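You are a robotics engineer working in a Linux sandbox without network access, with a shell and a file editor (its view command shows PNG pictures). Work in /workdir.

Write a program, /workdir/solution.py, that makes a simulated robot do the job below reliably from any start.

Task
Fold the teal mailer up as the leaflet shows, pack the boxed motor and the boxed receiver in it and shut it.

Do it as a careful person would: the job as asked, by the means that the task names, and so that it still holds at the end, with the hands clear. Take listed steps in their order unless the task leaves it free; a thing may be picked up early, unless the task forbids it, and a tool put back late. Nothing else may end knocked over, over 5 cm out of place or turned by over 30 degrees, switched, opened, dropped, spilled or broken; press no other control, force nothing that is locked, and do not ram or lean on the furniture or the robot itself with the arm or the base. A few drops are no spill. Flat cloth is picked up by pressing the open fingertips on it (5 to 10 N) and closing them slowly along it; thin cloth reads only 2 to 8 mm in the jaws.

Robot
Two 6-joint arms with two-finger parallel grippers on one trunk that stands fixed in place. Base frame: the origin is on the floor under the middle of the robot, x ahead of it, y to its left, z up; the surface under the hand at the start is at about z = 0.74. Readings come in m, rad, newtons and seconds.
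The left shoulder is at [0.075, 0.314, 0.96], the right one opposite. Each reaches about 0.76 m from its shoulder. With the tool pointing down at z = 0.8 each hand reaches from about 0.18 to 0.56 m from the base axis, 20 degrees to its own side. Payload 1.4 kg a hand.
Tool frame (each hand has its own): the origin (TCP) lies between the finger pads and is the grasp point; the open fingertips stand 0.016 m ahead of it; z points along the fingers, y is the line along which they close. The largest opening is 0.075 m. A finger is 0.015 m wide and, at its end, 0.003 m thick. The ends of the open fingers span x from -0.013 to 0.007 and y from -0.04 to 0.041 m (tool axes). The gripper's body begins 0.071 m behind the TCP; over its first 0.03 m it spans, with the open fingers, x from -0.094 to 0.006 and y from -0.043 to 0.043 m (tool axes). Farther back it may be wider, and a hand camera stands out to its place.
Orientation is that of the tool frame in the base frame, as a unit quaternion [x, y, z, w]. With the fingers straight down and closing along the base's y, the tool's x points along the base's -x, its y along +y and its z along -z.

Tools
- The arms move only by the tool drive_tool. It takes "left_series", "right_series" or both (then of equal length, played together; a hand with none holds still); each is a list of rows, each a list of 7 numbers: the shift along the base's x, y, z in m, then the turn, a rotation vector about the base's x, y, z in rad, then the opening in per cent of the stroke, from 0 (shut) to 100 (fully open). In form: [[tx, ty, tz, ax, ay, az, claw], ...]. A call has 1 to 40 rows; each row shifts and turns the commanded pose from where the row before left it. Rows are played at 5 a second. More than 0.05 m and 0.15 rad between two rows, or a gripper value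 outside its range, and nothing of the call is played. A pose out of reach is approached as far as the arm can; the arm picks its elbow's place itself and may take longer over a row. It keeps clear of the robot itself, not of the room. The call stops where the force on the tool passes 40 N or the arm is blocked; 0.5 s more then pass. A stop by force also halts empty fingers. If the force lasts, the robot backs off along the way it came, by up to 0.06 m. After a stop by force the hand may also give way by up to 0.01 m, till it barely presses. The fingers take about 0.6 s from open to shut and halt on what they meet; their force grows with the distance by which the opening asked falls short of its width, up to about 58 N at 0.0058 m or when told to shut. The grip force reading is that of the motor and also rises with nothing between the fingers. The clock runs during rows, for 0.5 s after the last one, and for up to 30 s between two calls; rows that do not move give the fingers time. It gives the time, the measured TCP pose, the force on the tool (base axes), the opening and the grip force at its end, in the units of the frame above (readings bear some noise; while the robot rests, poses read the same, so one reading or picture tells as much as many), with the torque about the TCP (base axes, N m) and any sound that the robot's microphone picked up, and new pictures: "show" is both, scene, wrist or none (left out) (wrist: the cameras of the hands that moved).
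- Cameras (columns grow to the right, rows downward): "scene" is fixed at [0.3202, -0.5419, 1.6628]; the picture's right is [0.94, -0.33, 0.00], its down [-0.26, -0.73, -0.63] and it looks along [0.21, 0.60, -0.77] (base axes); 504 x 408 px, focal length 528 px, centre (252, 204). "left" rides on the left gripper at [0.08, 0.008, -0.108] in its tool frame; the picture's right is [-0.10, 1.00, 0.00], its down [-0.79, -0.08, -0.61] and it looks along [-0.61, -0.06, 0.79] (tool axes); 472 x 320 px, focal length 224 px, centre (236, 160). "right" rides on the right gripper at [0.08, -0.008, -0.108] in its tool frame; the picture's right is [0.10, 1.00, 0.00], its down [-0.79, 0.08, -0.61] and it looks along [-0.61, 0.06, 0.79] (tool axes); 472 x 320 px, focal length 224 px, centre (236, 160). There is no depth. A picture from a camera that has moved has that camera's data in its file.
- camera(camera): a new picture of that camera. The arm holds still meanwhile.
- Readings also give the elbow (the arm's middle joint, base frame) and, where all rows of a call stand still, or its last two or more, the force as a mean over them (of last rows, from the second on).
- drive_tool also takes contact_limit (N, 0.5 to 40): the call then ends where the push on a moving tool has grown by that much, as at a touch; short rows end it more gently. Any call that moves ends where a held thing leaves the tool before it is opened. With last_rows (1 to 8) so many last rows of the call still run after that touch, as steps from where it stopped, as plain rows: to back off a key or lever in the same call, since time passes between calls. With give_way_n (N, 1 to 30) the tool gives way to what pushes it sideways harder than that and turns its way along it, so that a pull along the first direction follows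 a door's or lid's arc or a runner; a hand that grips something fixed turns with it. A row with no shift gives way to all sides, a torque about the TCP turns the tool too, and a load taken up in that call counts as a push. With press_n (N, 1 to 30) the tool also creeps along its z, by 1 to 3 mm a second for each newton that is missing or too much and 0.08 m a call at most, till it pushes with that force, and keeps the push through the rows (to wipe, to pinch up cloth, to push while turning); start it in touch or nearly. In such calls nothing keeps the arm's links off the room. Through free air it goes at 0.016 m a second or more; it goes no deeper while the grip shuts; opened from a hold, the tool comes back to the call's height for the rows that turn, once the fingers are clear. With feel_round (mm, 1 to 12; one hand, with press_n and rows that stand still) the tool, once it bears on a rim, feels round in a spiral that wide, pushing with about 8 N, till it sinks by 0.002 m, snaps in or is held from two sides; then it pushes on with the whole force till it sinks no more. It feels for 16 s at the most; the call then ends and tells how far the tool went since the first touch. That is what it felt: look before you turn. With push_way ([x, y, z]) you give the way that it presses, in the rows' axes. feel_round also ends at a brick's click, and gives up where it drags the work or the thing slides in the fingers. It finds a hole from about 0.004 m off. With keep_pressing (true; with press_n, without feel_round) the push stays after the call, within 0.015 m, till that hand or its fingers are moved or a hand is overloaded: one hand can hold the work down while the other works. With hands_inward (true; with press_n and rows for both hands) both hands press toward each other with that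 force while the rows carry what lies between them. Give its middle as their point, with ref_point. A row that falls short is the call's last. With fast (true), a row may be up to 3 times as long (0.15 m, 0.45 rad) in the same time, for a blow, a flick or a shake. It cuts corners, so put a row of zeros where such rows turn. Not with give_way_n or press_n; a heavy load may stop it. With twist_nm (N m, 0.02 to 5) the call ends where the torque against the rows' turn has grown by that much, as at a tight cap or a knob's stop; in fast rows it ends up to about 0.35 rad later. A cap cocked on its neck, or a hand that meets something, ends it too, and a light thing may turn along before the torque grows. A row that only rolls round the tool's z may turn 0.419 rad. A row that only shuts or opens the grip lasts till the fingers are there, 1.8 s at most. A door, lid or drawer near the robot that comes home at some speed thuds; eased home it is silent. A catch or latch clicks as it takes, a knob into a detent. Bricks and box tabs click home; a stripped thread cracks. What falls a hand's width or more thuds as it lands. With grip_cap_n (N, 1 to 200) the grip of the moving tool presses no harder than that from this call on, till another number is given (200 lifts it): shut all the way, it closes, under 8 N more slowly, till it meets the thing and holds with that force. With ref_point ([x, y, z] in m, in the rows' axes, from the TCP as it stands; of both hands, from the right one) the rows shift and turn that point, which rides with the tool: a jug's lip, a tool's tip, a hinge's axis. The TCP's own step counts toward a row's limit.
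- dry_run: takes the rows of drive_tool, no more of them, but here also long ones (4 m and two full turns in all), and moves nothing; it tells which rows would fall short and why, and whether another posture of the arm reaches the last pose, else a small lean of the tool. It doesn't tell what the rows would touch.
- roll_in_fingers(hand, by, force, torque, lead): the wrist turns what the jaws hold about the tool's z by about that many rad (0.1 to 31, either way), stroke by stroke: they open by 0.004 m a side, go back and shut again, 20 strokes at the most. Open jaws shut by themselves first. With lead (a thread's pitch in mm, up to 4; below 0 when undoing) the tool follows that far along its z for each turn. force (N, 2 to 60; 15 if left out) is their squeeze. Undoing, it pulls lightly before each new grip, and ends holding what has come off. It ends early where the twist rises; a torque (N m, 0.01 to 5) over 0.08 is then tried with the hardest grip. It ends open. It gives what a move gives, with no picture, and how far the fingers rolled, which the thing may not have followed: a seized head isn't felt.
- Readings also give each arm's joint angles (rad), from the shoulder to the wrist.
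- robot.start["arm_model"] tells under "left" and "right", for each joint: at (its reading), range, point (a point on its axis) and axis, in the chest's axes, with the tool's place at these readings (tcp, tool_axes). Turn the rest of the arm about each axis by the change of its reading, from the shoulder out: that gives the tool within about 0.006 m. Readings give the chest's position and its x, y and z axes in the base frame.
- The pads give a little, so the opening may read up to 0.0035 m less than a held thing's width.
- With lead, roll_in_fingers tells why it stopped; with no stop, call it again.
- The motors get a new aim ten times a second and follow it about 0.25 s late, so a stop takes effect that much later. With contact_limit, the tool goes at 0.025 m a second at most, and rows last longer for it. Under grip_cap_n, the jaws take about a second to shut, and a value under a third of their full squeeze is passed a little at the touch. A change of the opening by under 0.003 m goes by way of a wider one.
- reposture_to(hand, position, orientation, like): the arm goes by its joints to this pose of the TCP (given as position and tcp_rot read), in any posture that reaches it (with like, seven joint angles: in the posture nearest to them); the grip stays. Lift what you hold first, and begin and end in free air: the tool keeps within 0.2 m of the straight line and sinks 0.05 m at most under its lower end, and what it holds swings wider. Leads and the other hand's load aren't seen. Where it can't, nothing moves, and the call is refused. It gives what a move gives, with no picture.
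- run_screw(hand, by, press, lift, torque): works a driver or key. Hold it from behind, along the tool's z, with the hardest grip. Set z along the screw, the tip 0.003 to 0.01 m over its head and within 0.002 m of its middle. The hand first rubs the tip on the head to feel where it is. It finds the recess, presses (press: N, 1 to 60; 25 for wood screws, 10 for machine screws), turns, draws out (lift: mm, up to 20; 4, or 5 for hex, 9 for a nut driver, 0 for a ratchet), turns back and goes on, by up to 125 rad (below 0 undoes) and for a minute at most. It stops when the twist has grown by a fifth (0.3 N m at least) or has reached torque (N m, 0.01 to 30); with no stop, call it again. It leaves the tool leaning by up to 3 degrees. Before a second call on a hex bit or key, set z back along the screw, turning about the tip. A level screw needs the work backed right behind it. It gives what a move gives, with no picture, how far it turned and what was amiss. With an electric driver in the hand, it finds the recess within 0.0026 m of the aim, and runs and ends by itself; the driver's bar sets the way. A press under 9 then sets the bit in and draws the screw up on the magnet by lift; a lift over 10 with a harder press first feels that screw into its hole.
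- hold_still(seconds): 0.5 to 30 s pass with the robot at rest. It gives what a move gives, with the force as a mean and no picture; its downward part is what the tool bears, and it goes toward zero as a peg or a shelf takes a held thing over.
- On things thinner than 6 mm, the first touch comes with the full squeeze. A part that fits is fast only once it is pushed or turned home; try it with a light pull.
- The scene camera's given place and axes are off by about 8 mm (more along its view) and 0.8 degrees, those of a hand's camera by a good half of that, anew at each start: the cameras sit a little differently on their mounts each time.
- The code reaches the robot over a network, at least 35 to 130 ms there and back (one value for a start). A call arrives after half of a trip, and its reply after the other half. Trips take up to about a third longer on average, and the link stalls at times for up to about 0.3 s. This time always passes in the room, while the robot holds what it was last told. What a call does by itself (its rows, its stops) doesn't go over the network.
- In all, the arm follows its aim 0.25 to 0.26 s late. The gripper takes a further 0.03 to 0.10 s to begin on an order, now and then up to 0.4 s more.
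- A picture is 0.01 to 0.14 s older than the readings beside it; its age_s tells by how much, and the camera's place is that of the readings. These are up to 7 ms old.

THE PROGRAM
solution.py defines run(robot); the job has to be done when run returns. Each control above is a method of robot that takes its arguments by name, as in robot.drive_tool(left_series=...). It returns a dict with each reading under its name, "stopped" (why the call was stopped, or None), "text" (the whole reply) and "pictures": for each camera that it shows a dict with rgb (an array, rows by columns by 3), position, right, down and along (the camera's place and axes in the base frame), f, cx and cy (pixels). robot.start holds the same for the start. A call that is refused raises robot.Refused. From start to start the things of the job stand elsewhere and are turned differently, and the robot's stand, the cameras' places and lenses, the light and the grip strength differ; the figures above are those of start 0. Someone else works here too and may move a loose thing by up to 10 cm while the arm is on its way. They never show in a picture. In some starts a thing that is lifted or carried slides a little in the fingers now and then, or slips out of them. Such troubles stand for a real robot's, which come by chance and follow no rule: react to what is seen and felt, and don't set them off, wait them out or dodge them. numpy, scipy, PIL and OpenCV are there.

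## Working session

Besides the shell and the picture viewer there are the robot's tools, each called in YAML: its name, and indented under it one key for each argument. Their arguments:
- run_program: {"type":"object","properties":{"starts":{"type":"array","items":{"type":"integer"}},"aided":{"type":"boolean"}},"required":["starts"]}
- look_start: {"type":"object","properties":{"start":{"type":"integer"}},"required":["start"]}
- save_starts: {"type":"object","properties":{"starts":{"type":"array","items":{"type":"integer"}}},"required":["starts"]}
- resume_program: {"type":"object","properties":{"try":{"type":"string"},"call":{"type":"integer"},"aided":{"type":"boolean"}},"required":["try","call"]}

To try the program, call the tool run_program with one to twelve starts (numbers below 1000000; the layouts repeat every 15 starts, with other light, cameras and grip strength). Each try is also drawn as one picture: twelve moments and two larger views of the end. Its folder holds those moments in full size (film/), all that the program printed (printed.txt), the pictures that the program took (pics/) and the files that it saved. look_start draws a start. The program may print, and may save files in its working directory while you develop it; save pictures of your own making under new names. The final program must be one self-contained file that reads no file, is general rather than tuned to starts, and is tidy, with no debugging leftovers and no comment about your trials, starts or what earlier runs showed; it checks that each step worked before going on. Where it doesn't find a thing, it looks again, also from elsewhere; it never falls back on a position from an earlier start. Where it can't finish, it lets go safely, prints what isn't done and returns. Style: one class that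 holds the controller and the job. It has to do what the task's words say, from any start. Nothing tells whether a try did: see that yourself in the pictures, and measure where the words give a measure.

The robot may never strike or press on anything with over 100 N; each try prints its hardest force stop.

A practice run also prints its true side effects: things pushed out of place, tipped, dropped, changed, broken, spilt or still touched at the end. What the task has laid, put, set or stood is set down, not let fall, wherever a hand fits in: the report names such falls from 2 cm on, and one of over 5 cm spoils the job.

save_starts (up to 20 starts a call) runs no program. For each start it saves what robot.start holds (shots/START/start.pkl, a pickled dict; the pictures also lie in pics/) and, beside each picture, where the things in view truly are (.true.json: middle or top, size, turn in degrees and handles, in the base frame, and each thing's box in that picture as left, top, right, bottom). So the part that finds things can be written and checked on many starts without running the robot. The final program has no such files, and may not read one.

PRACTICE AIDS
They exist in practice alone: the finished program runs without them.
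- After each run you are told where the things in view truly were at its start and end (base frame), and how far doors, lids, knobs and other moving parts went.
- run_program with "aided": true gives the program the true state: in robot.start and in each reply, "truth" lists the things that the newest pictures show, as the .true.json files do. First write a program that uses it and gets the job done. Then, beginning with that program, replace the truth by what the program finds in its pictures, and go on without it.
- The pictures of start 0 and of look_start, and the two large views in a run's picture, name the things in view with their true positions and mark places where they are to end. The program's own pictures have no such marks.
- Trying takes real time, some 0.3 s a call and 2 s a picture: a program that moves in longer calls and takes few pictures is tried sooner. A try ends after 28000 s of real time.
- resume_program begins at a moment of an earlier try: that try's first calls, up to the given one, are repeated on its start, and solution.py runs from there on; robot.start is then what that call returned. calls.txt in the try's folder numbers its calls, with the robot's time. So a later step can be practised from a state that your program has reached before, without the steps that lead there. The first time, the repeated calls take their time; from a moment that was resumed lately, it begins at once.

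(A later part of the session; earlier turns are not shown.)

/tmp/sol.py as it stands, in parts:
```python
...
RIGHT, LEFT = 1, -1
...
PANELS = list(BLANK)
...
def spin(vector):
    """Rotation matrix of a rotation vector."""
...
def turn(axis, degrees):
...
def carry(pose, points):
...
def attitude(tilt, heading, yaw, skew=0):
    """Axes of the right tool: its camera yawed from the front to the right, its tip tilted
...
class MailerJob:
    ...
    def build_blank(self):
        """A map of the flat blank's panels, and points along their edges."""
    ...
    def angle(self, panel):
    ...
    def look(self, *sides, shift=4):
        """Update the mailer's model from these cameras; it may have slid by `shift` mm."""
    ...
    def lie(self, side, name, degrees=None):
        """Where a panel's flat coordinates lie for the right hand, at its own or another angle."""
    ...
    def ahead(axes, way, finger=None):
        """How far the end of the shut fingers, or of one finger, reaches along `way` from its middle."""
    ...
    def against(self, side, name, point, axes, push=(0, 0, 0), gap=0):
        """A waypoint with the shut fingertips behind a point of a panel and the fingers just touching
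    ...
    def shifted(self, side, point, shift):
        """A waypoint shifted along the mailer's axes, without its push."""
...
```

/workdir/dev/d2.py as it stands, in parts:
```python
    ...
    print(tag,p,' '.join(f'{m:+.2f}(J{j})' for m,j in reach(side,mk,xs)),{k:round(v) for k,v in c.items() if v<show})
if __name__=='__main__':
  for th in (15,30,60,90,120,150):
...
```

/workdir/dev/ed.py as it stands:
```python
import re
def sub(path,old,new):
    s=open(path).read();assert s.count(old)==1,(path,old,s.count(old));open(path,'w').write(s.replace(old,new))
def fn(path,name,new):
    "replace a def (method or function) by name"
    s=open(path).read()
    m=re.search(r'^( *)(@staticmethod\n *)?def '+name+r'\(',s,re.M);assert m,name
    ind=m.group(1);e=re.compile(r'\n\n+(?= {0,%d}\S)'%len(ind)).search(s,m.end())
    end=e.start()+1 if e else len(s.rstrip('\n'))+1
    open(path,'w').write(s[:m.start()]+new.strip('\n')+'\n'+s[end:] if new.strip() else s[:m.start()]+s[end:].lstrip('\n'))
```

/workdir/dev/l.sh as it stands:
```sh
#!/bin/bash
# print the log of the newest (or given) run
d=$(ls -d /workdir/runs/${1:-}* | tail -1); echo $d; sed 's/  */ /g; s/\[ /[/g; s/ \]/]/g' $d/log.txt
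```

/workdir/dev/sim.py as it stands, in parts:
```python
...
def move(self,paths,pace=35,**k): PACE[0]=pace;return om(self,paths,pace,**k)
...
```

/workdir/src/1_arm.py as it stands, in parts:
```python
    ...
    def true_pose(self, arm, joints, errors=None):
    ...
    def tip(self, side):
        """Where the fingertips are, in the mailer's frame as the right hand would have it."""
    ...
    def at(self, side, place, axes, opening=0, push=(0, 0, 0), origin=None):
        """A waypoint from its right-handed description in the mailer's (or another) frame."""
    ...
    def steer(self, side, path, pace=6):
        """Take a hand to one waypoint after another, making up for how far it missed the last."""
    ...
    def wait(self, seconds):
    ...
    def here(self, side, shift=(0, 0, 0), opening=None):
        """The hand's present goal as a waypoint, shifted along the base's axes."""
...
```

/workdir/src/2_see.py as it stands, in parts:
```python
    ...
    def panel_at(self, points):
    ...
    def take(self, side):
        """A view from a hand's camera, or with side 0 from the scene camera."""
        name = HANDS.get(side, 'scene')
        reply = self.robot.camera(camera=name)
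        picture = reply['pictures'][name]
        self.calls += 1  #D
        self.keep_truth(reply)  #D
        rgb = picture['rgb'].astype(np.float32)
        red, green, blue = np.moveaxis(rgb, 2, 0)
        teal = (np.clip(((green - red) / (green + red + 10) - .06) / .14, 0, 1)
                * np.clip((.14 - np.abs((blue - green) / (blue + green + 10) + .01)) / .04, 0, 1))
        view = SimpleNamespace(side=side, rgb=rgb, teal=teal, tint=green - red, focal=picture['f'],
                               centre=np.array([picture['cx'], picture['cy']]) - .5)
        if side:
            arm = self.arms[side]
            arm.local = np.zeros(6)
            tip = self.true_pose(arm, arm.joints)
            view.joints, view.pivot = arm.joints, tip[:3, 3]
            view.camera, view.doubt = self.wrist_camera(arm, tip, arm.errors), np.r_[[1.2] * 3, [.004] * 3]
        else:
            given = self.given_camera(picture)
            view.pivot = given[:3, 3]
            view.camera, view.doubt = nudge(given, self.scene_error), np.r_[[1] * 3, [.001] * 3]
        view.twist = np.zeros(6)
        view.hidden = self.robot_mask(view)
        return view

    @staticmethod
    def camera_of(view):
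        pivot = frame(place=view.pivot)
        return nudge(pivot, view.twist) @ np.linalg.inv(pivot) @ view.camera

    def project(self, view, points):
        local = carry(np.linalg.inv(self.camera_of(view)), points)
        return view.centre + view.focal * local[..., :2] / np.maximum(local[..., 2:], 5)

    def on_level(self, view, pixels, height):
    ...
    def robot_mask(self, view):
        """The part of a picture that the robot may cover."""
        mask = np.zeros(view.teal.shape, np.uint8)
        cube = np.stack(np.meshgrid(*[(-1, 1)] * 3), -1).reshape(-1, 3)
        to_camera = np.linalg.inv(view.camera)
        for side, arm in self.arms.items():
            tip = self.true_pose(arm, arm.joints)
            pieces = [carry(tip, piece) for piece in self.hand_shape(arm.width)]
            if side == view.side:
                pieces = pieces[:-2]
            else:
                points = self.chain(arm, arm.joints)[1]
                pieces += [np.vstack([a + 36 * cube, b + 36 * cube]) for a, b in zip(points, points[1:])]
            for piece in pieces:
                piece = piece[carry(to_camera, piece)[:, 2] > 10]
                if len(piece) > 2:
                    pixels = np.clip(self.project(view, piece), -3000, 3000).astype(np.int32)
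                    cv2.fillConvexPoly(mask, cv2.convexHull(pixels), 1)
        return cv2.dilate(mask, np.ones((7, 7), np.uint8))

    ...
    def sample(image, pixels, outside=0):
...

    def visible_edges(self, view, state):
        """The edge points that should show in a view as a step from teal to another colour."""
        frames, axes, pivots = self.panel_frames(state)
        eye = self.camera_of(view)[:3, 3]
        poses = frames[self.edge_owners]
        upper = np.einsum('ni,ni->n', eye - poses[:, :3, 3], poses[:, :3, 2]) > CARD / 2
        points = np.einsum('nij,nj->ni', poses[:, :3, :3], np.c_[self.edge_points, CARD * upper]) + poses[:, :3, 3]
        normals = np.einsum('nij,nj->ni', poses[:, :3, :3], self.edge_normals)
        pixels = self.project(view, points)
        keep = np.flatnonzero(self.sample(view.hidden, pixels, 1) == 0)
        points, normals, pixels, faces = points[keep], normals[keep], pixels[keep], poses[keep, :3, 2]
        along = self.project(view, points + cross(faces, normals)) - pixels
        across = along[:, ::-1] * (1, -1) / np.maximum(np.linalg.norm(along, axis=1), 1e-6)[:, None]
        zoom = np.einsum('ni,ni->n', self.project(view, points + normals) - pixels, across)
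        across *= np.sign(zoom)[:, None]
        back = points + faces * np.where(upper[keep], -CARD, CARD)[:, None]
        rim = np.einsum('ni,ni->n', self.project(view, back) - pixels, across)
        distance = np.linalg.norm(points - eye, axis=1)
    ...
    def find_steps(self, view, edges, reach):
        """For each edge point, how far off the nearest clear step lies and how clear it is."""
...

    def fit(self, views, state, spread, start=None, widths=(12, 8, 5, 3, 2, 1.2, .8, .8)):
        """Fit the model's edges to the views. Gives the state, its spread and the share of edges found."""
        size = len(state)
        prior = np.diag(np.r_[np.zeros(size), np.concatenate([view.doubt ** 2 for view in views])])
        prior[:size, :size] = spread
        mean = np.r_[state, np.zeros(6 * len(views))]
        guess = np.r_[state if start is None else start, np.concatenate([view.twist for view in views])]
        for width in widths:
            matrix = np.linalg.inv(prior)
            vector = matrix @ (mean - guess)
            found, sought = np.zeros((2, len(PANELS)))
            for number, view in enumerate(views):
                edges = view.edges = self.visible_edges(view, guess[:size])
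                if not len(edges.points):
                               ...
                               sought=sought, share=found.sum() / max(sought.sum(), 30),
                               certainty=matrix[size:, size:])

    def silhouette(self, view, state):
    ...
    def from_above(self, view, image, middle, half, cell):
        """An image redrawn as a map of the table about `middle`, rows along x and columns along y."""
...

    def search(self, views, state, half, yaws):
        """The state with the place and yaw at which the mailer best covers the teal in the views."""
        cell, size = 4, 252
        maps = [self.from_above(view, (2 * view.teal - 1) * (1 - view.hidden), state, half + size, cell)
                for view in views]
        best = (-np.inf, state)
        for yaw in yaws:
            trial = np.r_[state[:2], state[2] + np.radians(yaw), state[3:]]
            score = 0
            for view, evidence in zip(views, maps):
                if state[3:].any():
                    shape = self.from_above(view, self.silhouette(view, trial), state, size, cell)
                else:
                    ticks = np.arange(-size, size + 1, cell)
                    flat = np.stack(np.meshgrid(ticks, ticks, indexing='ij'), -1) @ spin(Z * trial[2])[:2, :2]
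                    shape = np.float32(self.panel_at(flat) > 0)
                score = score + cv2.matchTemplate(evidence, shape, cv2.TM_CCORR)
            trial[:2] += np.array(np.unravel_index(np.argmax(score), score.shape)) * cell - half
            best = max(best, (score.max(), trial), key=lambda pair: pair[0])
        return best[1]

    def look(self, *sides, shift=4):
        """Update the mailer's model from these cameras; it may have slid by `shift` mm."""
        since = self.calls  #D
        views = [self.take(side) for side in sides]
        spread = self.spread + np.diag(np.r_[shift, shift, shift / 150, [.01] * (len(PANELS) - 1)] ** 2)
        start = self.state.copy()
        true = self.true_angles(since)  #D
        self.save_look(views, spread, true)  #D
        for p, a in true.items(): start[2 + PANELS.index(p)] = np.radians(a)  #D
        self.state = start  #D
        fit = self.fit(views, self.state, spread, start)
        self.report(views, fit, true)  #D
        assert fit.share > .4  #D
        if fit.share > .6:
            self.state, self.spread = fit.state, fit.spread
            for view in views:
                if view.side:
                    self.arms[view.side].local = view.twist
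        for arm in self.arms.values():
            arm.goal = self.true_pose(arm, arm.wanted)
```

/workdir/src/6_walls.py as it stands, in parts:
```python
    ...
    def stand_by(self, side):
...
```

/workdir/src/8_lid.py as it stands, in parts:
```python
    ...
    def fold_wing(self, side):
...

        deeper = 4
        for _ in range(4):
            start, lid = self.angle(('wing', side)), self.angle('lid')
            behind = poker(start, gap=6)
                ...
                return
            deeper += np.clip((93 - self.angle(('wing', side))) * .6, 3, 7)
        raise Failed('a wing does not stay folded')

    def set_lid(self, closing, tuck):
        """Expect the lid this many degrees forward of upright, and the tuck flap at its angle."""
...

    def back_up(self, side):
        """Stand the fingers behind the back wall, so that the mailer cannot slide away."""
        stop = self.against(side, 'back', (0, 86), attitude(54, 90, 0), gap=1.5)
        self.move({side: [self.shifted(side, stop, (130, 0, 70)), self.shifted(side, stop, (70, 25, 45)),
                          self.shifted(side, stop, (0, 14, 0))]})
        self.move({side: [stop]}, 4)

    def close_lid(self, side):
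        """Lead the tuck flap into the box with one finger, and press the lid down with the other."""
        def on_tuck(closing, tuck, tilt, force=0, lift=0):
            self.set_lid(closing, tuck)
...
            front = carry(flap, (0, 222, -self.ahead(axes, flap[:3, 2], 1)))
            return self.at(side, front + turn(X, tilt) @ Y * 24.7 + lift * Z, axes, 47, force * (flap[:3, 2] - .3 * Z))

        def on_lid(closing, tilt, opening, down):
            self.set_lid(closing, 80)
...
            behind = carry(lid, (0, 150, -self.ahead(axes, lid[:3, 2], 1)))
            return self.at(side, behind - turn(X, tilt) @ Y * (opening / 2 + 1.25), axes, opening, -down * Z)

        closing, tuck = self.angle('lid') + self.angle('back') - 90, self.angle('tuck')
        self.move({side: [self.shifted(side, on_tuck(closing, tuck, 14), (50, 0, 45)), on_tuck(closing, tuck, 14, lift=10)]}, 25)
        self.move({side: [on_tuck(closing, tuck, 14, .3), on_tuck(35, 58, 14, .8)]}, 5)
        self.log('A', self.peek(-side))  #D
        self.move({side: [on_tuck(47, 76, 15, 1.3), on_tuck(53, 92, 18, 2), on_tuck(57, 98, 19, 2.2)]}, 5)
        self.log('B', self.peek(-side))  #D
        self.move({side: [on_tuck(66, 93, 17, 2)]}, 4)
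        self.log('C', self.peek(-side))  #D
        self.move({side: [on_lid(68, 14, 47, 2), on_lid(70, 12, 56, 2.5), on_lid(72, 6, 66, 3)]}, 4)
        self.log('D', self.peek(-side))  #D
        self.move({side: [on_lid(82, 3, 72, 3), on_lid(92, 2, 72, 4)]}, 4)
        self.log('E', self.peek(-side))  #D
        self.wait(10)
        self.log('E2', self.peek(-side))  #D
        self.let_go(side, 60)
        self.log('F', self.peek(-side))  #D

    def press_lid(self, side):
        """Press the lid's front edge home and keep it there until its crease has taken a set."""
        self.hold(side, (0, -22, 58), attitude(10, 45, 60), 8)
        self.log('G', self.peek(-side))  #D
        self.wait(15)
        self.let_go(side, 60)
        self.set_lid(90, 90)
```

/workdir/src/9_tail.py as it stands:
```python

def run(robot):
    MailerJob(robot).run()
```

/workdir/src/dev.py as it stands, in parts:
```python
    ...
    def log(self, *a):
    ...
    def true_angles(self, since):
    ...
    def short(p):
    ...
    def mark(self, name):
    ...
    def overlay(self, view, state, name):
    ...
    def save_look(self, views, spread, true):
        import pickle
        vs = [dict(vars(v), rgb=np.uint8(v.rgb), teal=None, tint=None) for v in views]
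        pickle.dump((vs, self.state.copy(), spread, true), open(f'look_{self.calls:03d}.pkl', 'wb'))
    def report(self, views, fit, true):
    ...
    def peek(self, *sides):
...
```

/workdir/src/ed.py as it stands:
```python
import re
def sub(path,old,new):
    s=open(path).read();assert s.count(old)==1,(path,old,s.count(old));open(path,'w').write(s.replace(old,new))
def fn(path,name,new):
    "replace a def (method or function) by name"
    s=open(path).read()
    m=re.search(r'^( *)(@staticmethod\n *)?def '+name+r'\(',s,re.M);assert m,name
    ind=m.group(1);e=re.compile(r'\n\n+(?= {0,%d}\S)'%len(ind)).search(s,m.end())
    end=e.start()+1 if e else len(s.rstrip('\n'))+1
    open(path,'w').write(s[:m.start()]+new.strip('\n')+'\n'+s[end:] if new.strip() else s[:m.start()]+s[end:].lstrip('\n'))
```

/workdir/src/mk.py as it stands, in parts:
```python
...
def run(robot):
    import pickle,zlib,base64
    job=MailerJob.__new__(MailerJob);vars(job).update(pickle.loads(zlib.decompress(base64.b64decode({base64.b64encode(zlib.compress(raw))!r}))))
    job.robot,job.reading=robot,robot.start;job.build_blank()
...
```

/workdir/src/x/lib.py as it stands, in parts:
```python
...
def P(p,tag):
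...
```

View /workdir/pics/a.png

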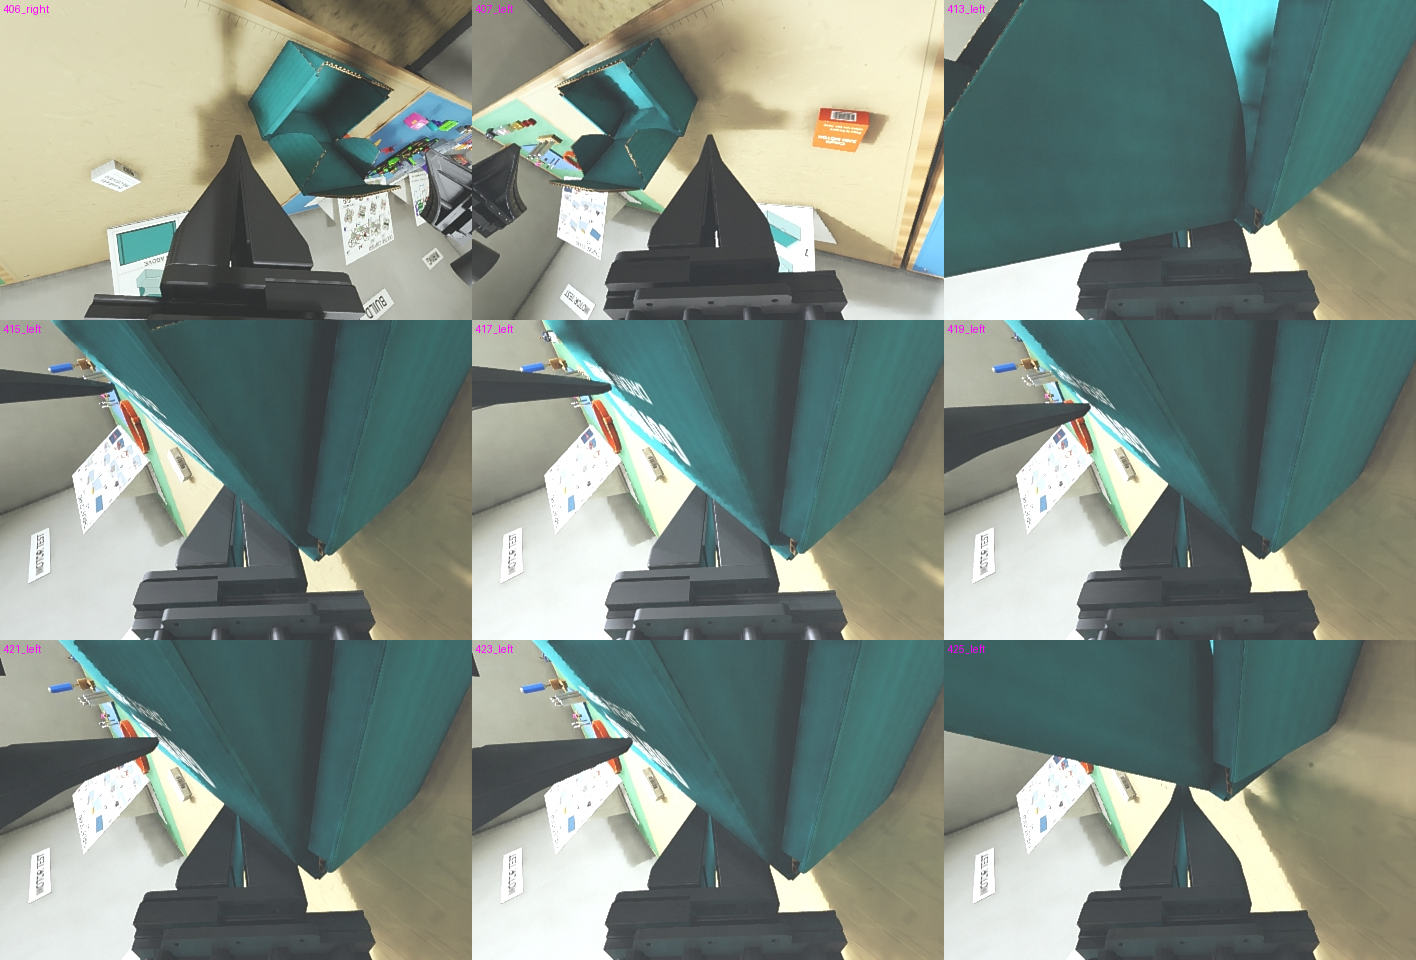

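```bash
cd /workdir/src; python3 - <<'E'
from ed import *
fn('8_lid.py','back_up','''
    def back_up(self, side):
        """Stand the fingers behind the back wall, so that the mailer cannot slide away."""
        stop = self.against(side, 'back', (0, 86), attitude(54, 90, 0), gap=-4)
        self.move({side: [self.shifted(side, stop, (130, 0, 70)), self.shifted(side, stop, (70, 30, 45)),
                          self.shifted(side, stop, (0, 18, 0))]})
        self.move({side: [stop]}, 4)
        return [self.shifted(side, stop, (0, 18, 0)), self.shifted(side, stop, (110, 20, 70))]
''')
fn('8_lid.py','close_lid','''
    def close_lid(self, side):
        """Lead the tuck flap into the box with one finger, and press the lid down with the other."""
        def on_tuck(closing, tuck, tilt, force=0, lift=0):
            self.set_lid(closing, tuck)
            axes, flap = attitude(tilt, 0, 90, -33), self.lie(side, 'tuck')
            front = carry(flap, (0, touch, -self.ahead(axes, flap[:3, 2], 1)))
            return self.at(side, front + turn(X, tilt) @ Y * 24.7 + lift * Z, axes, 47, force * (flap[:3, 2] - .3 * Z))

        def on_lid(closing, tilt, opening, down):
            self.set_lid(closing, 80)
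            axes, lid = attitude(tilt, 0, 90, -33), self.lie(side, 'lid')
            behind = carry(lid, (0, 152, -self.ahead(axes, lid[:3, 2], 1)))
            return self.at(side, behind - turn(X, tilt) @ Y * (opening / 2 + 1.25), axes, opening, -down * Z)

        def touched(tilt):
            self.look(side)
            return carry(np.linalg.inv(self.lie(side, 'tuck')), self.tip(side) - turn(X, tilt) @ Y * 24.7)

        touch = 225
        self.move({side: [self.shifted(side, on_tuck(self.closing(), self.angle('tuck'), 14), (30, 0, 40))]}, 25)
        self.look(side)
        start = self.closing(), self.angle('tuck')
        self.move({side: [on_tuck(*start, 14, lift=12)]}, 15)
        self.move({side: [on_tuck(*start, 14, .3), on_tuck(max(34, start[0] + 8), 62, 14, 1)]}, 5)
        self.log('A', touched(14))  #D
        touch = np.clip(carry(np.linalg.inv(self.lie(side, 'tuck')), self.tip(side) - turn(X, 14) @ Y * 24.7)[1], 214, 231)
        self.move({side: [on_tuck(46, 80, 16, 1.6), on_tuck(52, 97, 19, 2.3)]}, 5)
        self.log('B', touched(19))  #D
        self.move({side: [on_tuck(59, 97, 20, 2.5), on_tuck(68, 93, 20, 2.5)]}, 4)
        self.log('C', touched(20))  #D
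        self.move({side: [on_lid(71, 17, 47, 5)]}, 3)
        self.log('D', self.peek(side))  #D
        self.move({side: [on_lid(74, 13, 56, 6), on_lid(76, 8, 62, 7)]}, 3)
        self.log('D2', self.peek(side))  #D
        self.steer(side, [on_lid(closing, 3, 66, 8) for closing in (82, 88, 92)], 4)
        self.log('E', self.peek(side))  #D
        self.wait(10)
        self.log('E2', self.peek(side))  #D
        self.move({side: [self.here(side), self.here(side, 25 * Z)]}, 6)
        self.log('F', self.peek(side))  #D
        self.move({side: [self.here(side, 90 * Z)]})
''')
sub('8_lid.py','''    def set_lid(''','''    def closing(self):
        """How many degrees forward of upright the lid stands."""
        return self.angle('lid') + self.angle('back') - 90

    def set_lid(''')
sub('8_lid.py','''        deeper = 4
        for _ in range(4):
''','''        for deeper in (3, 1.5, 5, 9):
''')
sub('8_lid.py','''> 87.5:
                return
            deeper += np.clip((93 - self.angle(('wing', side))) * .6, 3, 7)
''','''> 87:
                return
''')
E
cat > x/a.py <<'E'
def exp(j):
    j.verbose=True
    for k in range(2):
        j.look(RIGHT,LEFT,shift=8)
        if j.closing()>80: break
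        back=j.back_up(LEFT);j.close_lid(RIGHT);j.move({LEFT:back});j.stand_by(RIGHT);j.stand_by(LEFT)
    j.look(RIGHT,LEFT,shift=8);j.mark('shut')
    if j.closing()>75:
        j.press_lid(RIGHT);j.stand_by(RIGHT);j.look(RIGHT,LEFT);j.wait(25);j.log(j.peek(1,-1,0))
E
./mk.py a.py 088 tuck; ../dev/sim.py | tail -14
```

```text
resume runs/088_start11 351
365 ['run:1490', 'exp:1480', 'close_lid:1274'] AIMGAP 17@2/8
ok t=48
```

resume_program:
  try: "runs/088_start11"
  call: 351
  aided: true

```text
start 11: the program crashed; ended at 736 s after 2 calls; force stops 0; side effects: none; picture: runs/089_start11/film.png
truly, at the start (base frame, m): teal mailer middle [0.485, -0.05, 0.741], turned -88.0 degrees; boxed motor middle [0.521, 0.229, 0.75], turned -107.0 degrees; teal mailer inside top [0.489, -0.05, 0.743], turned -88.0 degrees; boxed receiver middle [0.601, -0.247, 0.748], turned -136.0 degrees; stubby aerial middle [0.418, 0.51, 0.761], turned -90.0 degrees; pink drone battery middle [0.42, 0.42, 0.753], turned -93.0 degrees; red thumb nut middle [0.416, -0.503, 0.747], turned -90.0 degrees; red thumb nut middle [0.416, -0.555, 0.747], turned -90.0 degrees; purple thumb nut middle [0.418, 0.563, 0.748], turned -90.0 degrees; guard post middle [0.49, -0.515, 0.784], turned -90.0 degrees; guard post middle [0.49, -0.56, 0.784], turned -90.0 degrees; brass spacer block middle [0.416, -0.635, 0.746], turned -87.0 degrees; guard post middle [0.49, -0.605, 0.784], turned -90.0 degrees; yellow push-on propeller middle [0.548, 0.408, 0.748], turned -39.0 degrees; red push-on propeller middle [0.548, 0.533, 0.748], turned -70.0 degrees; top plate middle [0.418, 0.725, 0.746], turned -88.0 degrees
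truly, at the end (base frame, m): teal mailer middle [0.378, -0.017, 0.741], turned -93.0 degrees; boxed motor middle [0.521, 0.229, 0.75], turned -107.0 degrees; teal mailer inside top [0.382, -0.018, 0.743], turned -93.0 degrees; boxed receiver middle [0.601, -0.247, 0.748], turned -136.0 degrees; teal mailer left lid wing middle [0.411, 0.052, 0.837], turned to 92.8 degrees (shut 90.0, open 0.0); teal mailer left wall top middle [0.381, 0.063, 0.799], turned to 84.7 degrees (shut 90.0, open 0.0); teal mailer right wall top middle [0.374, -0.098, 0.799], turned to 83.3 degrees (shut 90.0, open 0.0); teal mailer left outer wall middle [0.382, 0.066, 0.77], turned to 89.4 degrees (shut 90.0, open 0.0); teal mailer left front ear middle [0.351, 0.064, 0.771], turned to 89.2 degrees (shut 90.0, open 0.0); teal mailer right outer wall middle [0.374, -0.101, 0.77], turned to 89.4 degrees (shut 90.0, open 0.0); teal mailer right front ear middle [0.343, -0.096, 0.771], turned to 89.2 degrees (shut 90.0, open 0.0); teal mailer left inner wall middle [0.381, 0.059, 0.771], turned to 94.5 degrees (shut 90.0, open 0.0); teal mailer left back ear middle [0.413, 0.061, 0.772], turned to 89.2 degrees (shut 90.0, open 0.0); teal mailer right inner wall middle [0.374, -0.094, 0.772], turned to 95.9 degrees (shut 90.0, open 0.0); teal mailer right lid wing middle [0.405, -0.086, 0.837], turned to 102.5 degrees (shut 90.0, open 0.0); teal mailer right back ear middle [0.405, -0.099, 0.772], turned to 89.2 degrees (shut 90.0, open 0.0)
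truly, parts that move: teal mailer left wall top turns from 90 (shut) to 0 (open) degrees: 85.1 at the start, 84.7 to 85.1 on the way, 84.7 at the end; teal mailer right wall top turns from 90 (shut) to 0 (open) degrees: 85.2 at the start, 83.3 to 85.2 on the way, 83.3 at the end; teal mailer right lid wing turns from 90 (shut) to 0 (open) degrees: 0 at the start, 0 to 172 on the way, 102.5 at the end; teal mailer left front ear turns from 90 (shut) to 0 (open) degrees: 89.2 at the start, 89.2 to 89.2 on the way, 89.2 at the end; teal mailer left lid wing turns from 90 (shut) to 0 (open) degrees: 0 at the start, 0 to 156.1 on the way, 92.8 at the end; teal mailer left outer wall turns from 90 (shut) to 0 (open) degrees: 89.4 at the start, 89.3 to 89.4 on the way, 89.4 at the end; teal mailer right outer wall turns from 90 (shut) to 0 (open) degrees: 89.4 at the start, 89.3 to 89.4 on the way, 89.4 at the end; teal mailer right front ear turns from 90 (shut) to 0 (open) degrees: 89.2 at the start, 89.2 to 89.2 on the way, 89.2 at the end
Traceback (most recent call last):
  File "solution.py", line 1490, in run
    exp(job)
    ~~~^^^^^
  File "solution.py", line 1478, in exp
    j.look(RIGHT,LEFT,shift=8)
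    ~~~~~~^^^^^^^^^^^^^^^^^^^^
  File "solution.py", line 638, in look
    assert fit.share > .4  #D
           ^^^^^^^^^^^^^^
AssertionError
```

```bash
cd /workdir; cat > dev/ll.sh <<'E'
#!/bin/bash
/workdir/dev/l.sh $1 | sed -E 's/ [RL](fe|be|o|t|i)=[-0-9.~()]+//g' | cut -c1-200
E
chmod +x dev/ll.sh; dev/ll.sh
```

```text
/workdir/runs/089_start11
353 LOOK [1, -1] 0.24/375 [392.3 -7.5] -89.2 d [-12.4 -5.3] front=79 back=78 lid=19 tuck=51 Rw=103(102) Lw=93(93)
```

```bash
cd /workdir; ls runs/*/look_*.pkl | wc -l; ls runs/*/look_*.pkl | cut -d/ -f2 | uniq -c | tr '\n' ' '; cat > dev/lk.py <<'E'
#!/usr/bin/env python3
"""evaluate truth-free look on saved looks: lk.py [glob]"""
import sys,os,glob,pickle,time,numpy as np,runpy
from types import SimpleNamespace
os.environ['OUT']='/tmp/lk_sol.py';os.system('/workdir/src/mk.py >/dev/null')
G=runpy.run_path('/tmp/lk_sol.py');MJ=G['MailerJob'];P=G['PANELS']
j=MJ.__new__(MJ);j.build_blank();MJ.log=lambda s,*a:None
def load(f):
    vs,state,spread,true=pickle.load(open(f,'rb'));views=[]
    for v in vs:
        v=SimpleNamespace(**v);v.rgb=v.rgb.astype(np.float32)
        if hasattr(MJ,'tint_view'): MJ.tint_view(v)
        else:
            red,green,blue=np.moveaxis(v.rgb,2,0)
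            v.teal=(np.clip(((green-red)/(green+red+10)-.06)/.14,0,1)*np.clip((.14-np.abs((blue-green)/(blue+green+10)+.01))/.04,0,1));v.tint=green-red
        views.append(v)
    return views,state,spread,true
if __name__=='__main__':
  for f in sorted(sum((glob.glob(f'/workdir/runs/{g}.pkl') for g in sys.argv[1:]),[])):
    views,state,spread,true=load(f);t=time.time()
    fit=j.locate(views,state,spread) if hasattr(j,'locate') else j.fit(views,state,spread)
    t=time.time()-t;a=np.degrees(fit.state[2:]);p=np.degrees(state[2:]);sd=np.degrees(np.sqrt(np.diag(fit.spread)[2:]))
    bad=[f'{j.short(k)} {p[P.index(k)]:.0f}>{a[P.index(k)]:.0f}~{sd[P.index(k)]:.0f}({v:.0f}){fit.found[P.index(k)]:.0f}/{fit.sought[P.index(k)]:.0f}' for k,v in true.items() if abs(a[P.index(k)]-v)>4]
    if bad or fit.share<.7 or os.environ.get('A'): print(f[14:17],f[-7:-4],len(views),'%.2f/%d'%(fit.share,fit.sought.sum()),(fit.state[:2]-state[:2]).round(),'%.1fs'%t,*bad)
E
chmod +x dev/lk.py; time dev/lk.py '08[2-9]*/look_*'
```

```text
213
      2 016_start3      13 017_start3       2 020_start3       3 021_start3       2 022_start3       6 023_start3       2 024_start3       2 025_start3       4 026_start3       2 027_start3       2 028_start3       3 029_start3       1 031_start3       2 037_start3       2 038_start3       3 039_start3       2 041_start3       3 043_start3       2 045_start3       2 046_start3       3 048_start3       4 051_start11       4 051_start3       2 052_start3       2 053_start3       2 054_start3       6 055_start3       4 056_start3       5 057_start3       1 058_start3       1 059_start3       1 060_start3       1 061_start3       2 062_start3       2 063_start11       5 064_start11       7 065_start11       2 066_start11       3 067_start11       6 068_start11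       1 070_start11       7 071_start11       3 072_start11       1 073_start11       3 074_start11       1 075_start11       1 076_start11       5 077_start11       7 079_start11       3 080_start11       3 081_start11      10 082_start11      11 083_start11       7 084_start11       2 085_start11       5 086_start11      10 087_start11       9 088_start11       1 089_start11 082 122 1 0.78/157 [-1.  2.] 0.2s front 79>79~3(65)18/36 Rfe 88>93~3(88)5/10
082 130 1 0.90/144 [-1. -0.] 0.1s Rfe 92>93~2(88)0/0
082 142 1 0.83/129 [-0. -0.] 0.2s Lfe 88>88~8(99)0/10
082 167 2 0.72/266 [-1.  2.] 0.3s Lfe 103>103~2(98)4/19
082 184 2 0.60/272 [ 2. -0.] 0.3s
082 192 1 0.87/197 [5. 6.] 0.2s Lbe 90>90~4(86)3/3
082 224 2 0.04/337 [-1.  3.] 0.3s Rt 87>87~4(82)0/1 Ri 92>92~4(97)0/0
083 131 1 0.86/191 [-1.  0.] 0.2s Rfe 96>96~3(91)0/0
083 154 1 0.83/199 [-1. -0.] 0.2s Lfe 97>97~3(92)0/0
083 173 2 0.57/329 [-1.  1.] 0.3s front 90>90~1(80)4/77
083 190 2 0.67/329 [ 3. -0.] 0.3s
083 205 1 0.89/256 [ 7. -2.] 0.2s Lbe 86>86~4(81)4/4 Lo 41>41~1(25)0/0
083 243 2 0.07/326 [1. 3.] 0.3s back 91>90~1(80)0/0 Lbe 81>81~2(86)0/5
084 206 1 0.89/261 [ 3. -3.] 0.2s Lfe 92>92~1(84)0/0
084 228 1 0.76/136 [-2. -0.] 0.2s front 79>79~1(74)0/18
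084 237 2 0.47/388 [ 0. -2.] 0.4s
084 246 2 0.53/383 [-1. -2.] 0.4s
084 249 1 0.48/198 [ 3. -2.] 0.2s back 90>89~1(79)0/2
084 276 2 0.83/244 [0. 1.] 0.4s Ro 89>85~2(89)38/43 Lfe 84>85~2(89)4/7 Lbe 80>80~1(89)2/4 Lo 89>85~2(89)39/47
084 285 2 0.86/237 [0. 1.] 0.4s Ro 85>84~1(89)38/43
085 206 1 0.90/260 [ 3. -4.] 0.2s Lfe 92>92~1(84)0/0
085 240 2 0.10/289 [0. 2.] 0.3s back 79>80~2(50)0/6 Lo 25>25~1(32)0/0
086 206 1 0.89/260 [ 3. -4.] 0.2s Lfe 92>92~1(84)0/0
086 224 1 0.83/87 [ 1. -2.] 0.2s Rbe 85>85~1(89)0/0
086 269 1 0.78/129 [4. 3.] 0.2s Lbe 79>79~1(85)0/0 Lo 89>89~8(52)0/0 Lt 82>82~4(50)0/9 Li 97>97~4(65)0/0
087 263 1 0.95/127 [3. 2.] 0.2s Lfe 84>84~1(89)2/4 Lbe 79>79~1(89)0/0
087 293 1 0.79/131 [3. 4.] 0.2s Rw 95>97~8(75)18/31
087 355 2 0.00/214 [0. 0.] 0.4s
088 304 1 0.79/135 [2. 1.] 0.2s Rw 88>90~8(103)18/33
088 351 2 0.68/332 [-5. -0.] 0.4s
088 373 2 0.02/245 [-0.  1.] 0.4s lid 104>104~6(37)5/70 tuck 80>80~8(87)0/0
089 353 2 0.25/376 [-12.  -5.] 0.4s
real	0m16.357s
user	0m15.644s
sys	0m0.379s
```

```bash
cd /workdir/src; python3 - <<'E'
from ed import *
sub('2_see.py','''        rgb = picture['rgb'].astype(np.float32)
        red, green, blue = np.moveaxis(rgb, 2, 0)
        teal = (np.clip(((green - red) / (green + red + 10) - .06) / .14, 0, 1)
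                * np.clip((.14 - np.abs((blue - green) / (blue + green + 10) + .01)) / .04, 0, 1))
        view = SimpleNamespace(side=side, rgb=rgb, teal=teal, tint=green - red, focal=picture['f'],
                               centre=np.array([picture['cx'], picture['cy']]) - .5)
''','''        view = SimpleNamespace(side=side, rgb=picture['rgb'].astype(np.float32), focal=picture['f'],
                               centre=np.array([picture['cx'], picture['cy']]) - .5)
''')
sub('2_see.py','''        view.hidden = self.robot_mask(view)
        return view
''','''        view.hidden = self.robot_mask(view)
        self.tint_view(view)
        return view

    @staticmethod
    def tint_view(view):
        red, green, blue = np.moveaxis(view.rgb, 2, 0)
        view.tint = green - red
        view.teal = (np.clip((view.tint / (green + red + 10) - .06) / .14, 0, 1)
                     * np.clip((.14 - np.abs((blue - green) / (blue + green + 10) + .01)) / .04, 0, 1))
        view.evidence = (2 * view.teal - 1) * (1 - view.hidden)
''')
sub('2_see.py',"mask = np.zeros(view.teal.shape, np.uint8)\n        cube","mask = np.zeros(view.rgb.shape[:2], np.uint8)\n        cube")
sub('2_see.py',"self.from_above(view, (2 * view.teal - 1) * (1 - view.hidden), state, half + size, cell)\n                for view in views]","self.from_above(view, view.evidence, state, half + size, cell) for view in views]")
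sub('2_see.py',"def visible_edges(self, view, state):","def visible_edges(self, view, state, carrier=0):")
sub('2_see.py',"keep = np.flatnonzero(self.sample(view.hidden, pixels, 1) == 0)","keep = np.flatnonzero((self.sample(view.hidden, pixels, 1) == 0) & self.rides_on[self.edge_owners, carrier])")
sub('2_see.py',"    def fit(self, views, state, spread, start=None, widths","    def fit(self, views, state, spread, widths")
sub('2_see.py',"guess = np.r_[state if start is None else start, np.concatenate([view.twist for view in views])]","guess = np.r_[state, np.concatenate([view.twist for view in views])]")
sub('2_see.py',"certainty=matrix[size:, size:])","certainty=matrix[size:, size:], twists=[view.twist for view in views])")
sub('2_see.py','''                if state[3:].any():
                    shape = self.from_above(view, self.silhouette(view, trial), state, size, cell)
                else:
                    ticks = np.arange(-size, size + 1, cell)
                    flat = np.stack(np.meshgrid(ticks, ticks, indexing='ij'), -1) @ spin(Z * trial[2])[:2, :2]
                    shape = np.float32(self.panel_at(flat) > 0)
                score = score + cv2.matchTemplate(evidence, shape, cv2.TM_CCORR)
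''','XXX')
fn('2_see.py','search','''
    def search(self, views, state, half, yaws):
        """The state with the place and yaw at which the flat blank best covers the teal in the views."""
        cell, size = 4, 252
        evidence = sum(self.from_above(view, view.evidence, state, half + size, cell) for view in views)
        ticks = np.arange(-size, size + 1, cell)
        grid = np.stack(np.meshgrid(ticks, ticks, indexing='ij'), -1)
        best = (-np.inf, state)
        for yaw in state[2] + np.radians(yaws):
            shape = np.float32(self.panel_at(grid @ spin(Z * yaw)[:2, :2]) > 0)
            score = cv2.matchTemplate(evidence, shape, cv2.TM_CCORR)
            place = state[:2] + np.array(np.unravel_index(np.argmax(score), score.shape)) * cell - half
            best = max(best, (score.max(), np.r_[place, yaw, state[3:]]), key=lambda pair: pair[0])
        return best[1]

    def cover(self, views, state):
        """How well the mailer in this state covers the teal in the views, and nothing else."""
        return sum(cv2.sumElems(view.evidence * self.silhouette(view, state))[0] for view in views) / 80

    def support(self, views, state, carrier=0):
        """The same, together with how many edges of a panel and of those it carries show where they should."""
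        total = self.cover(views, state)
        for view in views:
            edges = self.visible_edges(view, state, carrier)
            if len(edges.points):
                misses, clear = self.find_steps(view, edges, np.full(len(edges.points), 2))
                total += np.sum(clear * np.exp(-(misses / 3) ** 2) - .3)
        return total

    def slide_onto_teal(self, views, state):
        """The state shifted and turned for as long as that covers more teal."""
        steps = [np.r_[step, np.zeros(len(state) - 3)] / np.r_[1, 1, 130, np.ones(len(state) - 3)]
                 for step in np.ndindex(3, 3, 3) for step in [np.subtract(step, 1)] if np.abs(step).sum() < 3]
        for size in (45, 45, 22, 22, 11, 11, 5, 5):
            state = max((state + size * step for step in steps), key=partial(self.cover, views))
        return state

    def locate(self, views, state, spread):
        """Fit the model; where it fits badly or was in doubt, try other places and other angles too."""
        def better(start, indices, doubts):
            loose = spread.copy()
            loose[indices], loose[:, indices], loose[indices, indices] = 0, 0, np.square(doubts)
            fit = self.fit(views, start, loose)
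            fit.score, fit.prior = self.support(views, fit.state), (start, loose)
            fit = fit if best is None or fit.score > best.score + 2 else best
            for view, twist in zip(views, fit.twists):
                view.twist = twist
            return fit

        best = None
        best = better(state, [], [])
        for _ in range(2):
            if best.share < .7:
                best = better(np.r_[self.slide_onto_teal(views, best.state)[:3], best.prior[0][3:]], [0, 1, 2], [10, 10, .08])
            for carrier in range(1, len(PANELS)):
                (state, spread), index = best.prior, 2 + carrier
                carried = self.rides_on[:, carrier]
                missing = (best.sought - best.found)[carried].sum()
                if spread[index, index] < .08 ** 2 and missing < max(8, .4 * best.sought[carried].sum()):
                    continue
                trials = [np.r_[best.state[:index], angle, best.state[index + 1:]]
                          for angle in best.state[index] + np.radians(np.arange(-72, 73, 3)) if -1 < angle < 3.1]
                trial = max(trials, key=lambda each: self.support(views, each, carrier) - 4 * abs(each[index] - state[index]))
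                if abs(trial[index] - best.state[index]) > .04:
                    best = better(np.r_[best.state[:3], state[3:index], trial[index], state[index + 1:]], [index], [.1])
            if best.share > .7:
                break
        return best
''')
fn('2_see.py','look','''
    def look(self, *sides, shift=4):
        """Update the mailer's model from these cameras; it may have slid by `shift` mm."""
        since = self.calls  #D
        views = [self.take(side) for side in sides]
        spread = self.spread + np.diag(np.r_[shift, shift, shift / 150, [.01] * (len(PANELS) - 1)] ** 2)
        true = self.true_angles(since)  #D
        self.save_look(views, spread, true)  #D
        fit = self.locate(views, self.state, spread)
        self.report(views, fit, true)  #D
        assert fit.share > .4  #D
        if fit.share > .55:
            self.state, self.spread = fit.state, fit.spread
            for view in views:
                if view.side:
                    self.arms[view.side].local = view.twist
        for arm in self.arms.values():
            arm.goal = self.true_pose(arm, arm.wanted)
''')
sub('dev.py',"teal=None, tint=None)","teal=None, tint=None, evidence=None)")
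E
grep -n XXX *.py; cd ..; time dev/lk.py '08[2-9]*/look_*'
```

```text
082 122 1 0.78/157 [-1.  2.] 2.7s front 79>79~3(65)18/36 Rfe 88>93~3(88)5/10
082 130 1 0.90/144 [-1. -0.] 0.9s Rfe 92>93~2(88)0/0
082 142 1 0.87/129 [-0. -0.] 1.8s Lfe 88>105~2(99)5/10
082 167 2 0.75/285 [-0.  1.] 7.6s front 64>141~5(65)40/42 Rfe 88>130~6(88)0/0 Lfe 103>103~2(98)0/0 Lbe 91>100~6(88)0/0
082 184 2 0.65/251 [ 2. -0.] 15.0s Li 1>-15~5(1)3/6
082 192 1 0.87/197 [5. 6.] 0.2s Lbe 90>90~4(86)3/3
082 224 2 0.80/352 [ 81. -54.] 8.9s Rt 87>87~4(82)9/10 Ri 92>92~4(97)0/0
083 131 1 0.86/191 [-1.  0.] 0.9s Rfe 96>96~3(91)0/0
083 154 1 0.83/199 [-1. -0.] 1.6s Lfe 97>97~3(92)0/0
083 173 2 0.68/329 [-2.  1.] 14.8s Lbe 90>99~6(86)0/0
083 190 2 0.70/310 [ 3. -0.] 6.2s Lt 1>-13~5(1)1/1
083 205 1 0.89/256 [ 7. -2.] 1.0s Lbe 86>86~4(81)4/4 Lo 41>41~1(25)0/0
083 243 2 0.36/225 [155. -88.] 53.0s front 79>34~2(79)0/20 lid -18>-30~3(-16)3/8 Lbe 81>81~2(86)2/19 Lo 29>97~2(33)2/13 Lt 1>-35~4(1)1/1
084 206 1 0.89/261 [ 3. -3.] 0.1s Lfe 92>92~1(84)0/0
084 249 1 0.87/199 [ 1. -4.] 4.8s Ro 89>98~2(89)0/1
084 276 2 0.83/257 [1. 1.] 5.0s Ro 89>94~2(89)31/35 Lfe 84>85~2(89)4/7 Lbe 80>80~1(89)2/4 Lo 89>85~2(89)39/47
084 285 2 0.84/264 [0. 1.] 2.3s Ro 85>84~1(89)38/43 Lo 89>94~1(89)30/35
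085 206 1 0.90/260 [ 3. -4.] 0.2s Lfe 92>92~1(84)0/0
085 240 2 0.20/224 [135. -11.] 48.9s front 79>37~3(80)0/22 back 79>80~1(50)0/2 Ro 89>110~6(90)0/0 Lbe 78>20~6(81)3/20 Lw -0>-12~4(0)12/54 Lo 25>98~1(32)1/7
086 206 1 0.89/260 [ 3. -4.] 0.3s Lfe 92>92~1(84)0/0
086 224 1 0.83/87 [ 1. -2.] 1.1s Rbe 85>85~1(89)0/0
086 269 1 0.69/169 [5. 3.] 8.3s Lbe 79>79~1(85)0/1 Lo 89>93~1(52)0/0 Lt 82>148~3(50)1/1 Li 97>97~3(65)16/41
087 263 1 0.95/127 [3. 2.] 1.0s Lfe 84>84~1(89)2/4 Lbe 79>79~1(89)0/0
087 355 2 0.00/1 [251.  39.] 19.4s
088 314 2 0.78/322 [-1. -2.] 2.7s Lo 89>94~2(89)6/34
088 351 2 0.67/338 [-5. -0.] 18.2s Lo 88>95~4(89)5/33
088 373 2 0.36/168 [ -29. -143.] 36.1s front 79>31~6(79)0/3 lid 104>60~2(37)14/59 tuck 80>125~6(87)0/5 Rfe 89>20~6(89)0/0 Ro 89>107~6(89)0/0
089 353 2 0.75/321 [-28.  -3.] 4.6s Lw 95>87~2(93)34/60
real	5m28.639s
user	5m26.073s
sys	0m0.221s
```

```bash
cd /workdir; dev/v.py 088 1.9 2 v351_l:0,0,300,220 v351_r:172,0,472,220 v314_l:0,0,300,220  v314_r:172,0,472,220
```

```text
(no output)
```

View /workdir/pics/a.png

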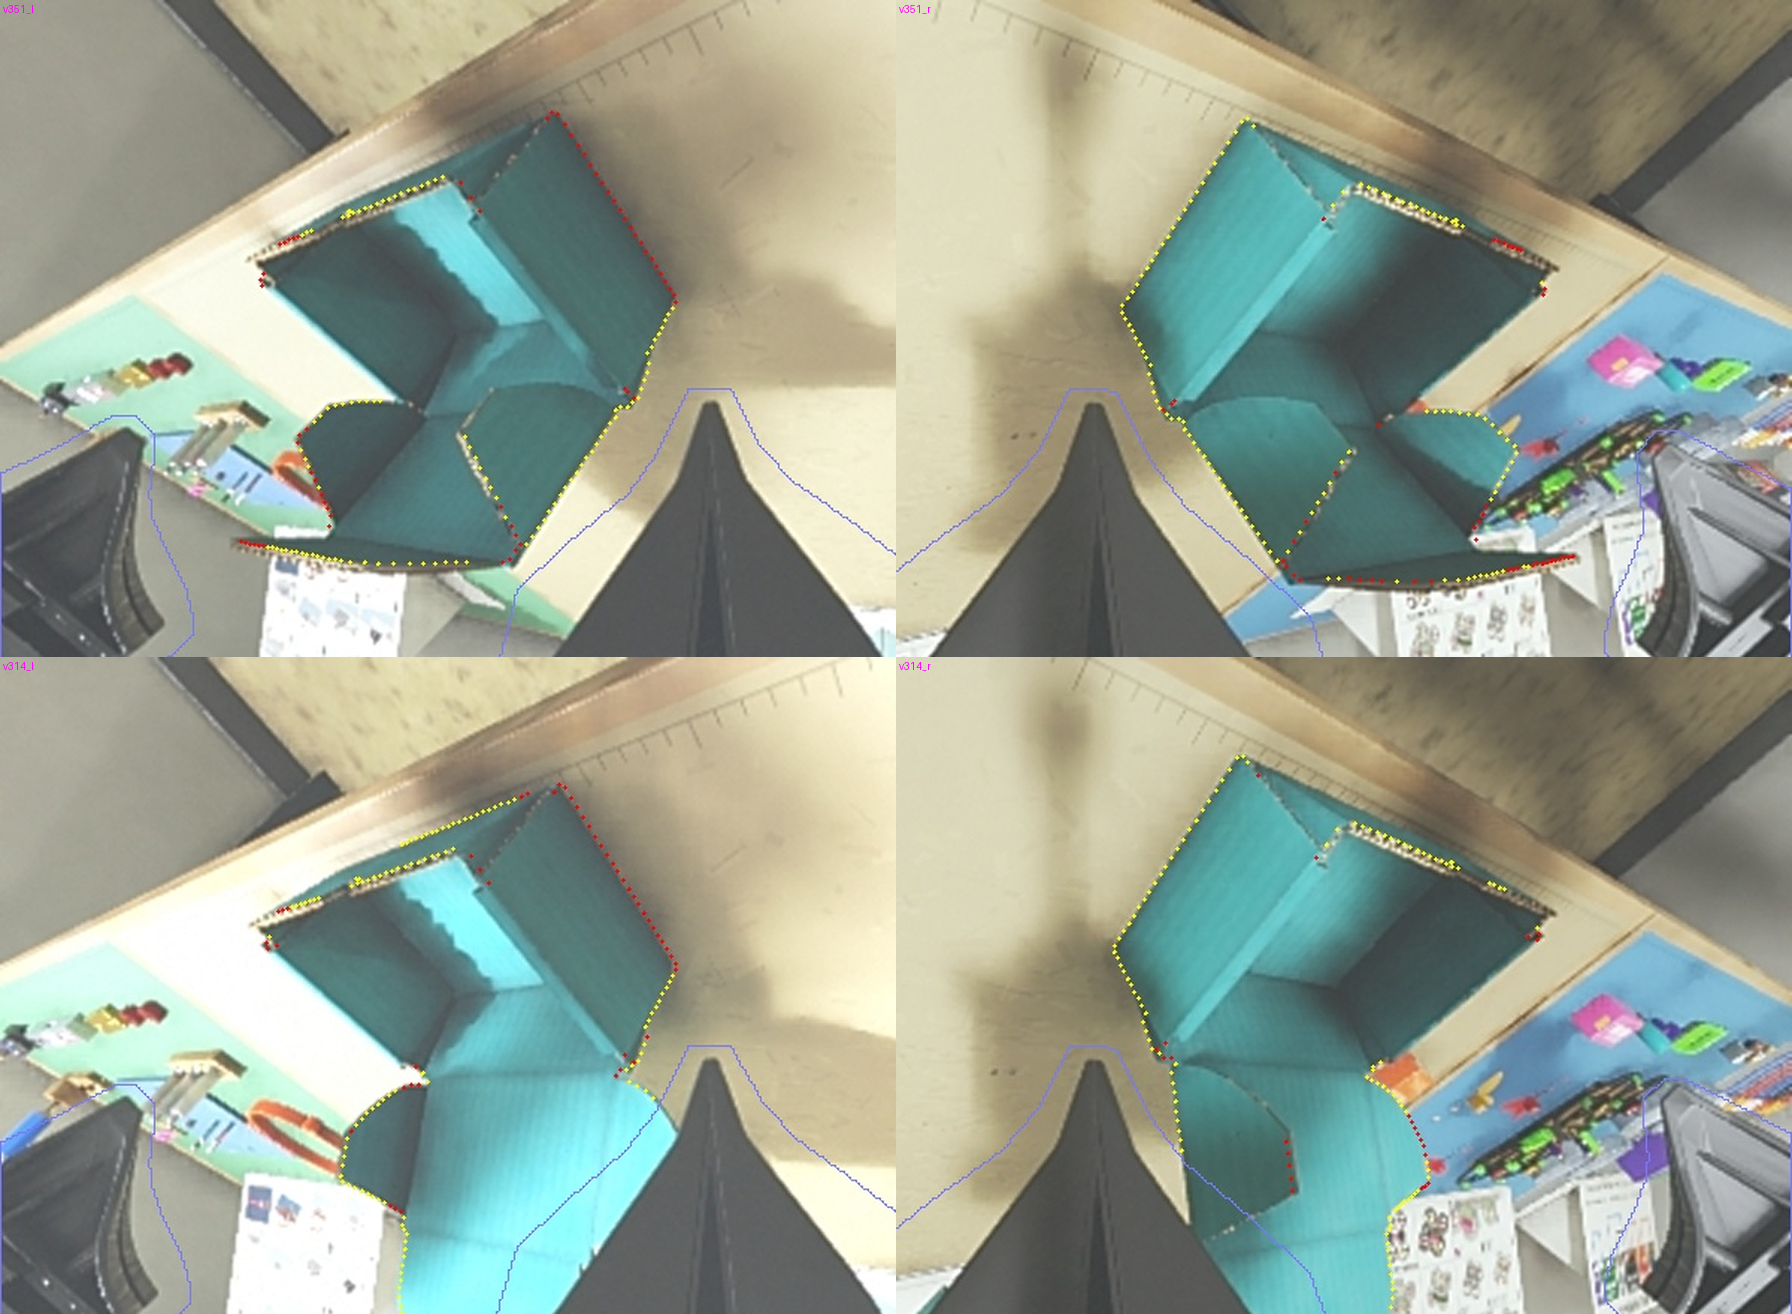

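```bash
cd /workdir; cat > dev/lv.py <<'E'
#!/usr/bin/env python3
"""show truth-free look: lv.py RUN:call ..."""
import sys,glob,cv2,numpy as np
sys.path.insert(0,'/workdir/dev');from lk import *
ims=[]
for a in sys.argv[1:]:
    r,c=a.split(':');views,state,spread,true=load(glob.glob(f'/workdir/runs/{r}*/look_{int(c):03d}.pkl')[0])
    fit=j.locate(views,state,spread);j.state=state;fit2=j.fit(views,fit.state,np.eye(len(state))*1e-8,widths=(.8,))
    print(a,fit.share,' '.join(f'{j.short(p)}={v:.0f}({true.get(p,np.nan):.0f})' for p,v in zip(P[1:],np.degrees(fit.state[3:]))))
    for v in views: j.overlay(v,fit.state,'/tmp/o.png');ims.append(cv2.resize(cv2.imread('/tmp/o.png'),(850,576)))
ims+=[ims[0]*0]*(len(ims)%2)
cv2.imwrite('/workdir/pics/a.png',np.vstack([np.hstack(ims[i:i+2]) for i in range(0,len(ims),2)]))
E
chmod +x dev/lv.py; dev/lv.py 082:167 083:173
```

```text
082:167 0.7473684210526316 front=141(65) back=38(40) lid=8(7) tuck=0(nan) Rfe=130(88) Rbe=85(86) Rw=-0(nan) Ro=38(40) Rt=4(1) Ri=3(1) Lfe=103(98) Lbe=100(88) Lw=0(nan) Lo=-0(1) Lt=0(0) Li=-0(nan)
083:173 0.6838905775075987 front=81(80) back=39(41) lid=8(7) tuck=-1(nan) Rfe=91(91) Rbe=85(85) Rw=-0(nan) Ro=40(40) Rt=2(1) Ri=2(1) Lfe=91(92) Lbe=99(86) Lw=0(nan) Lo=1(1) Lt=-0(0) Li=-0(nan)
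```

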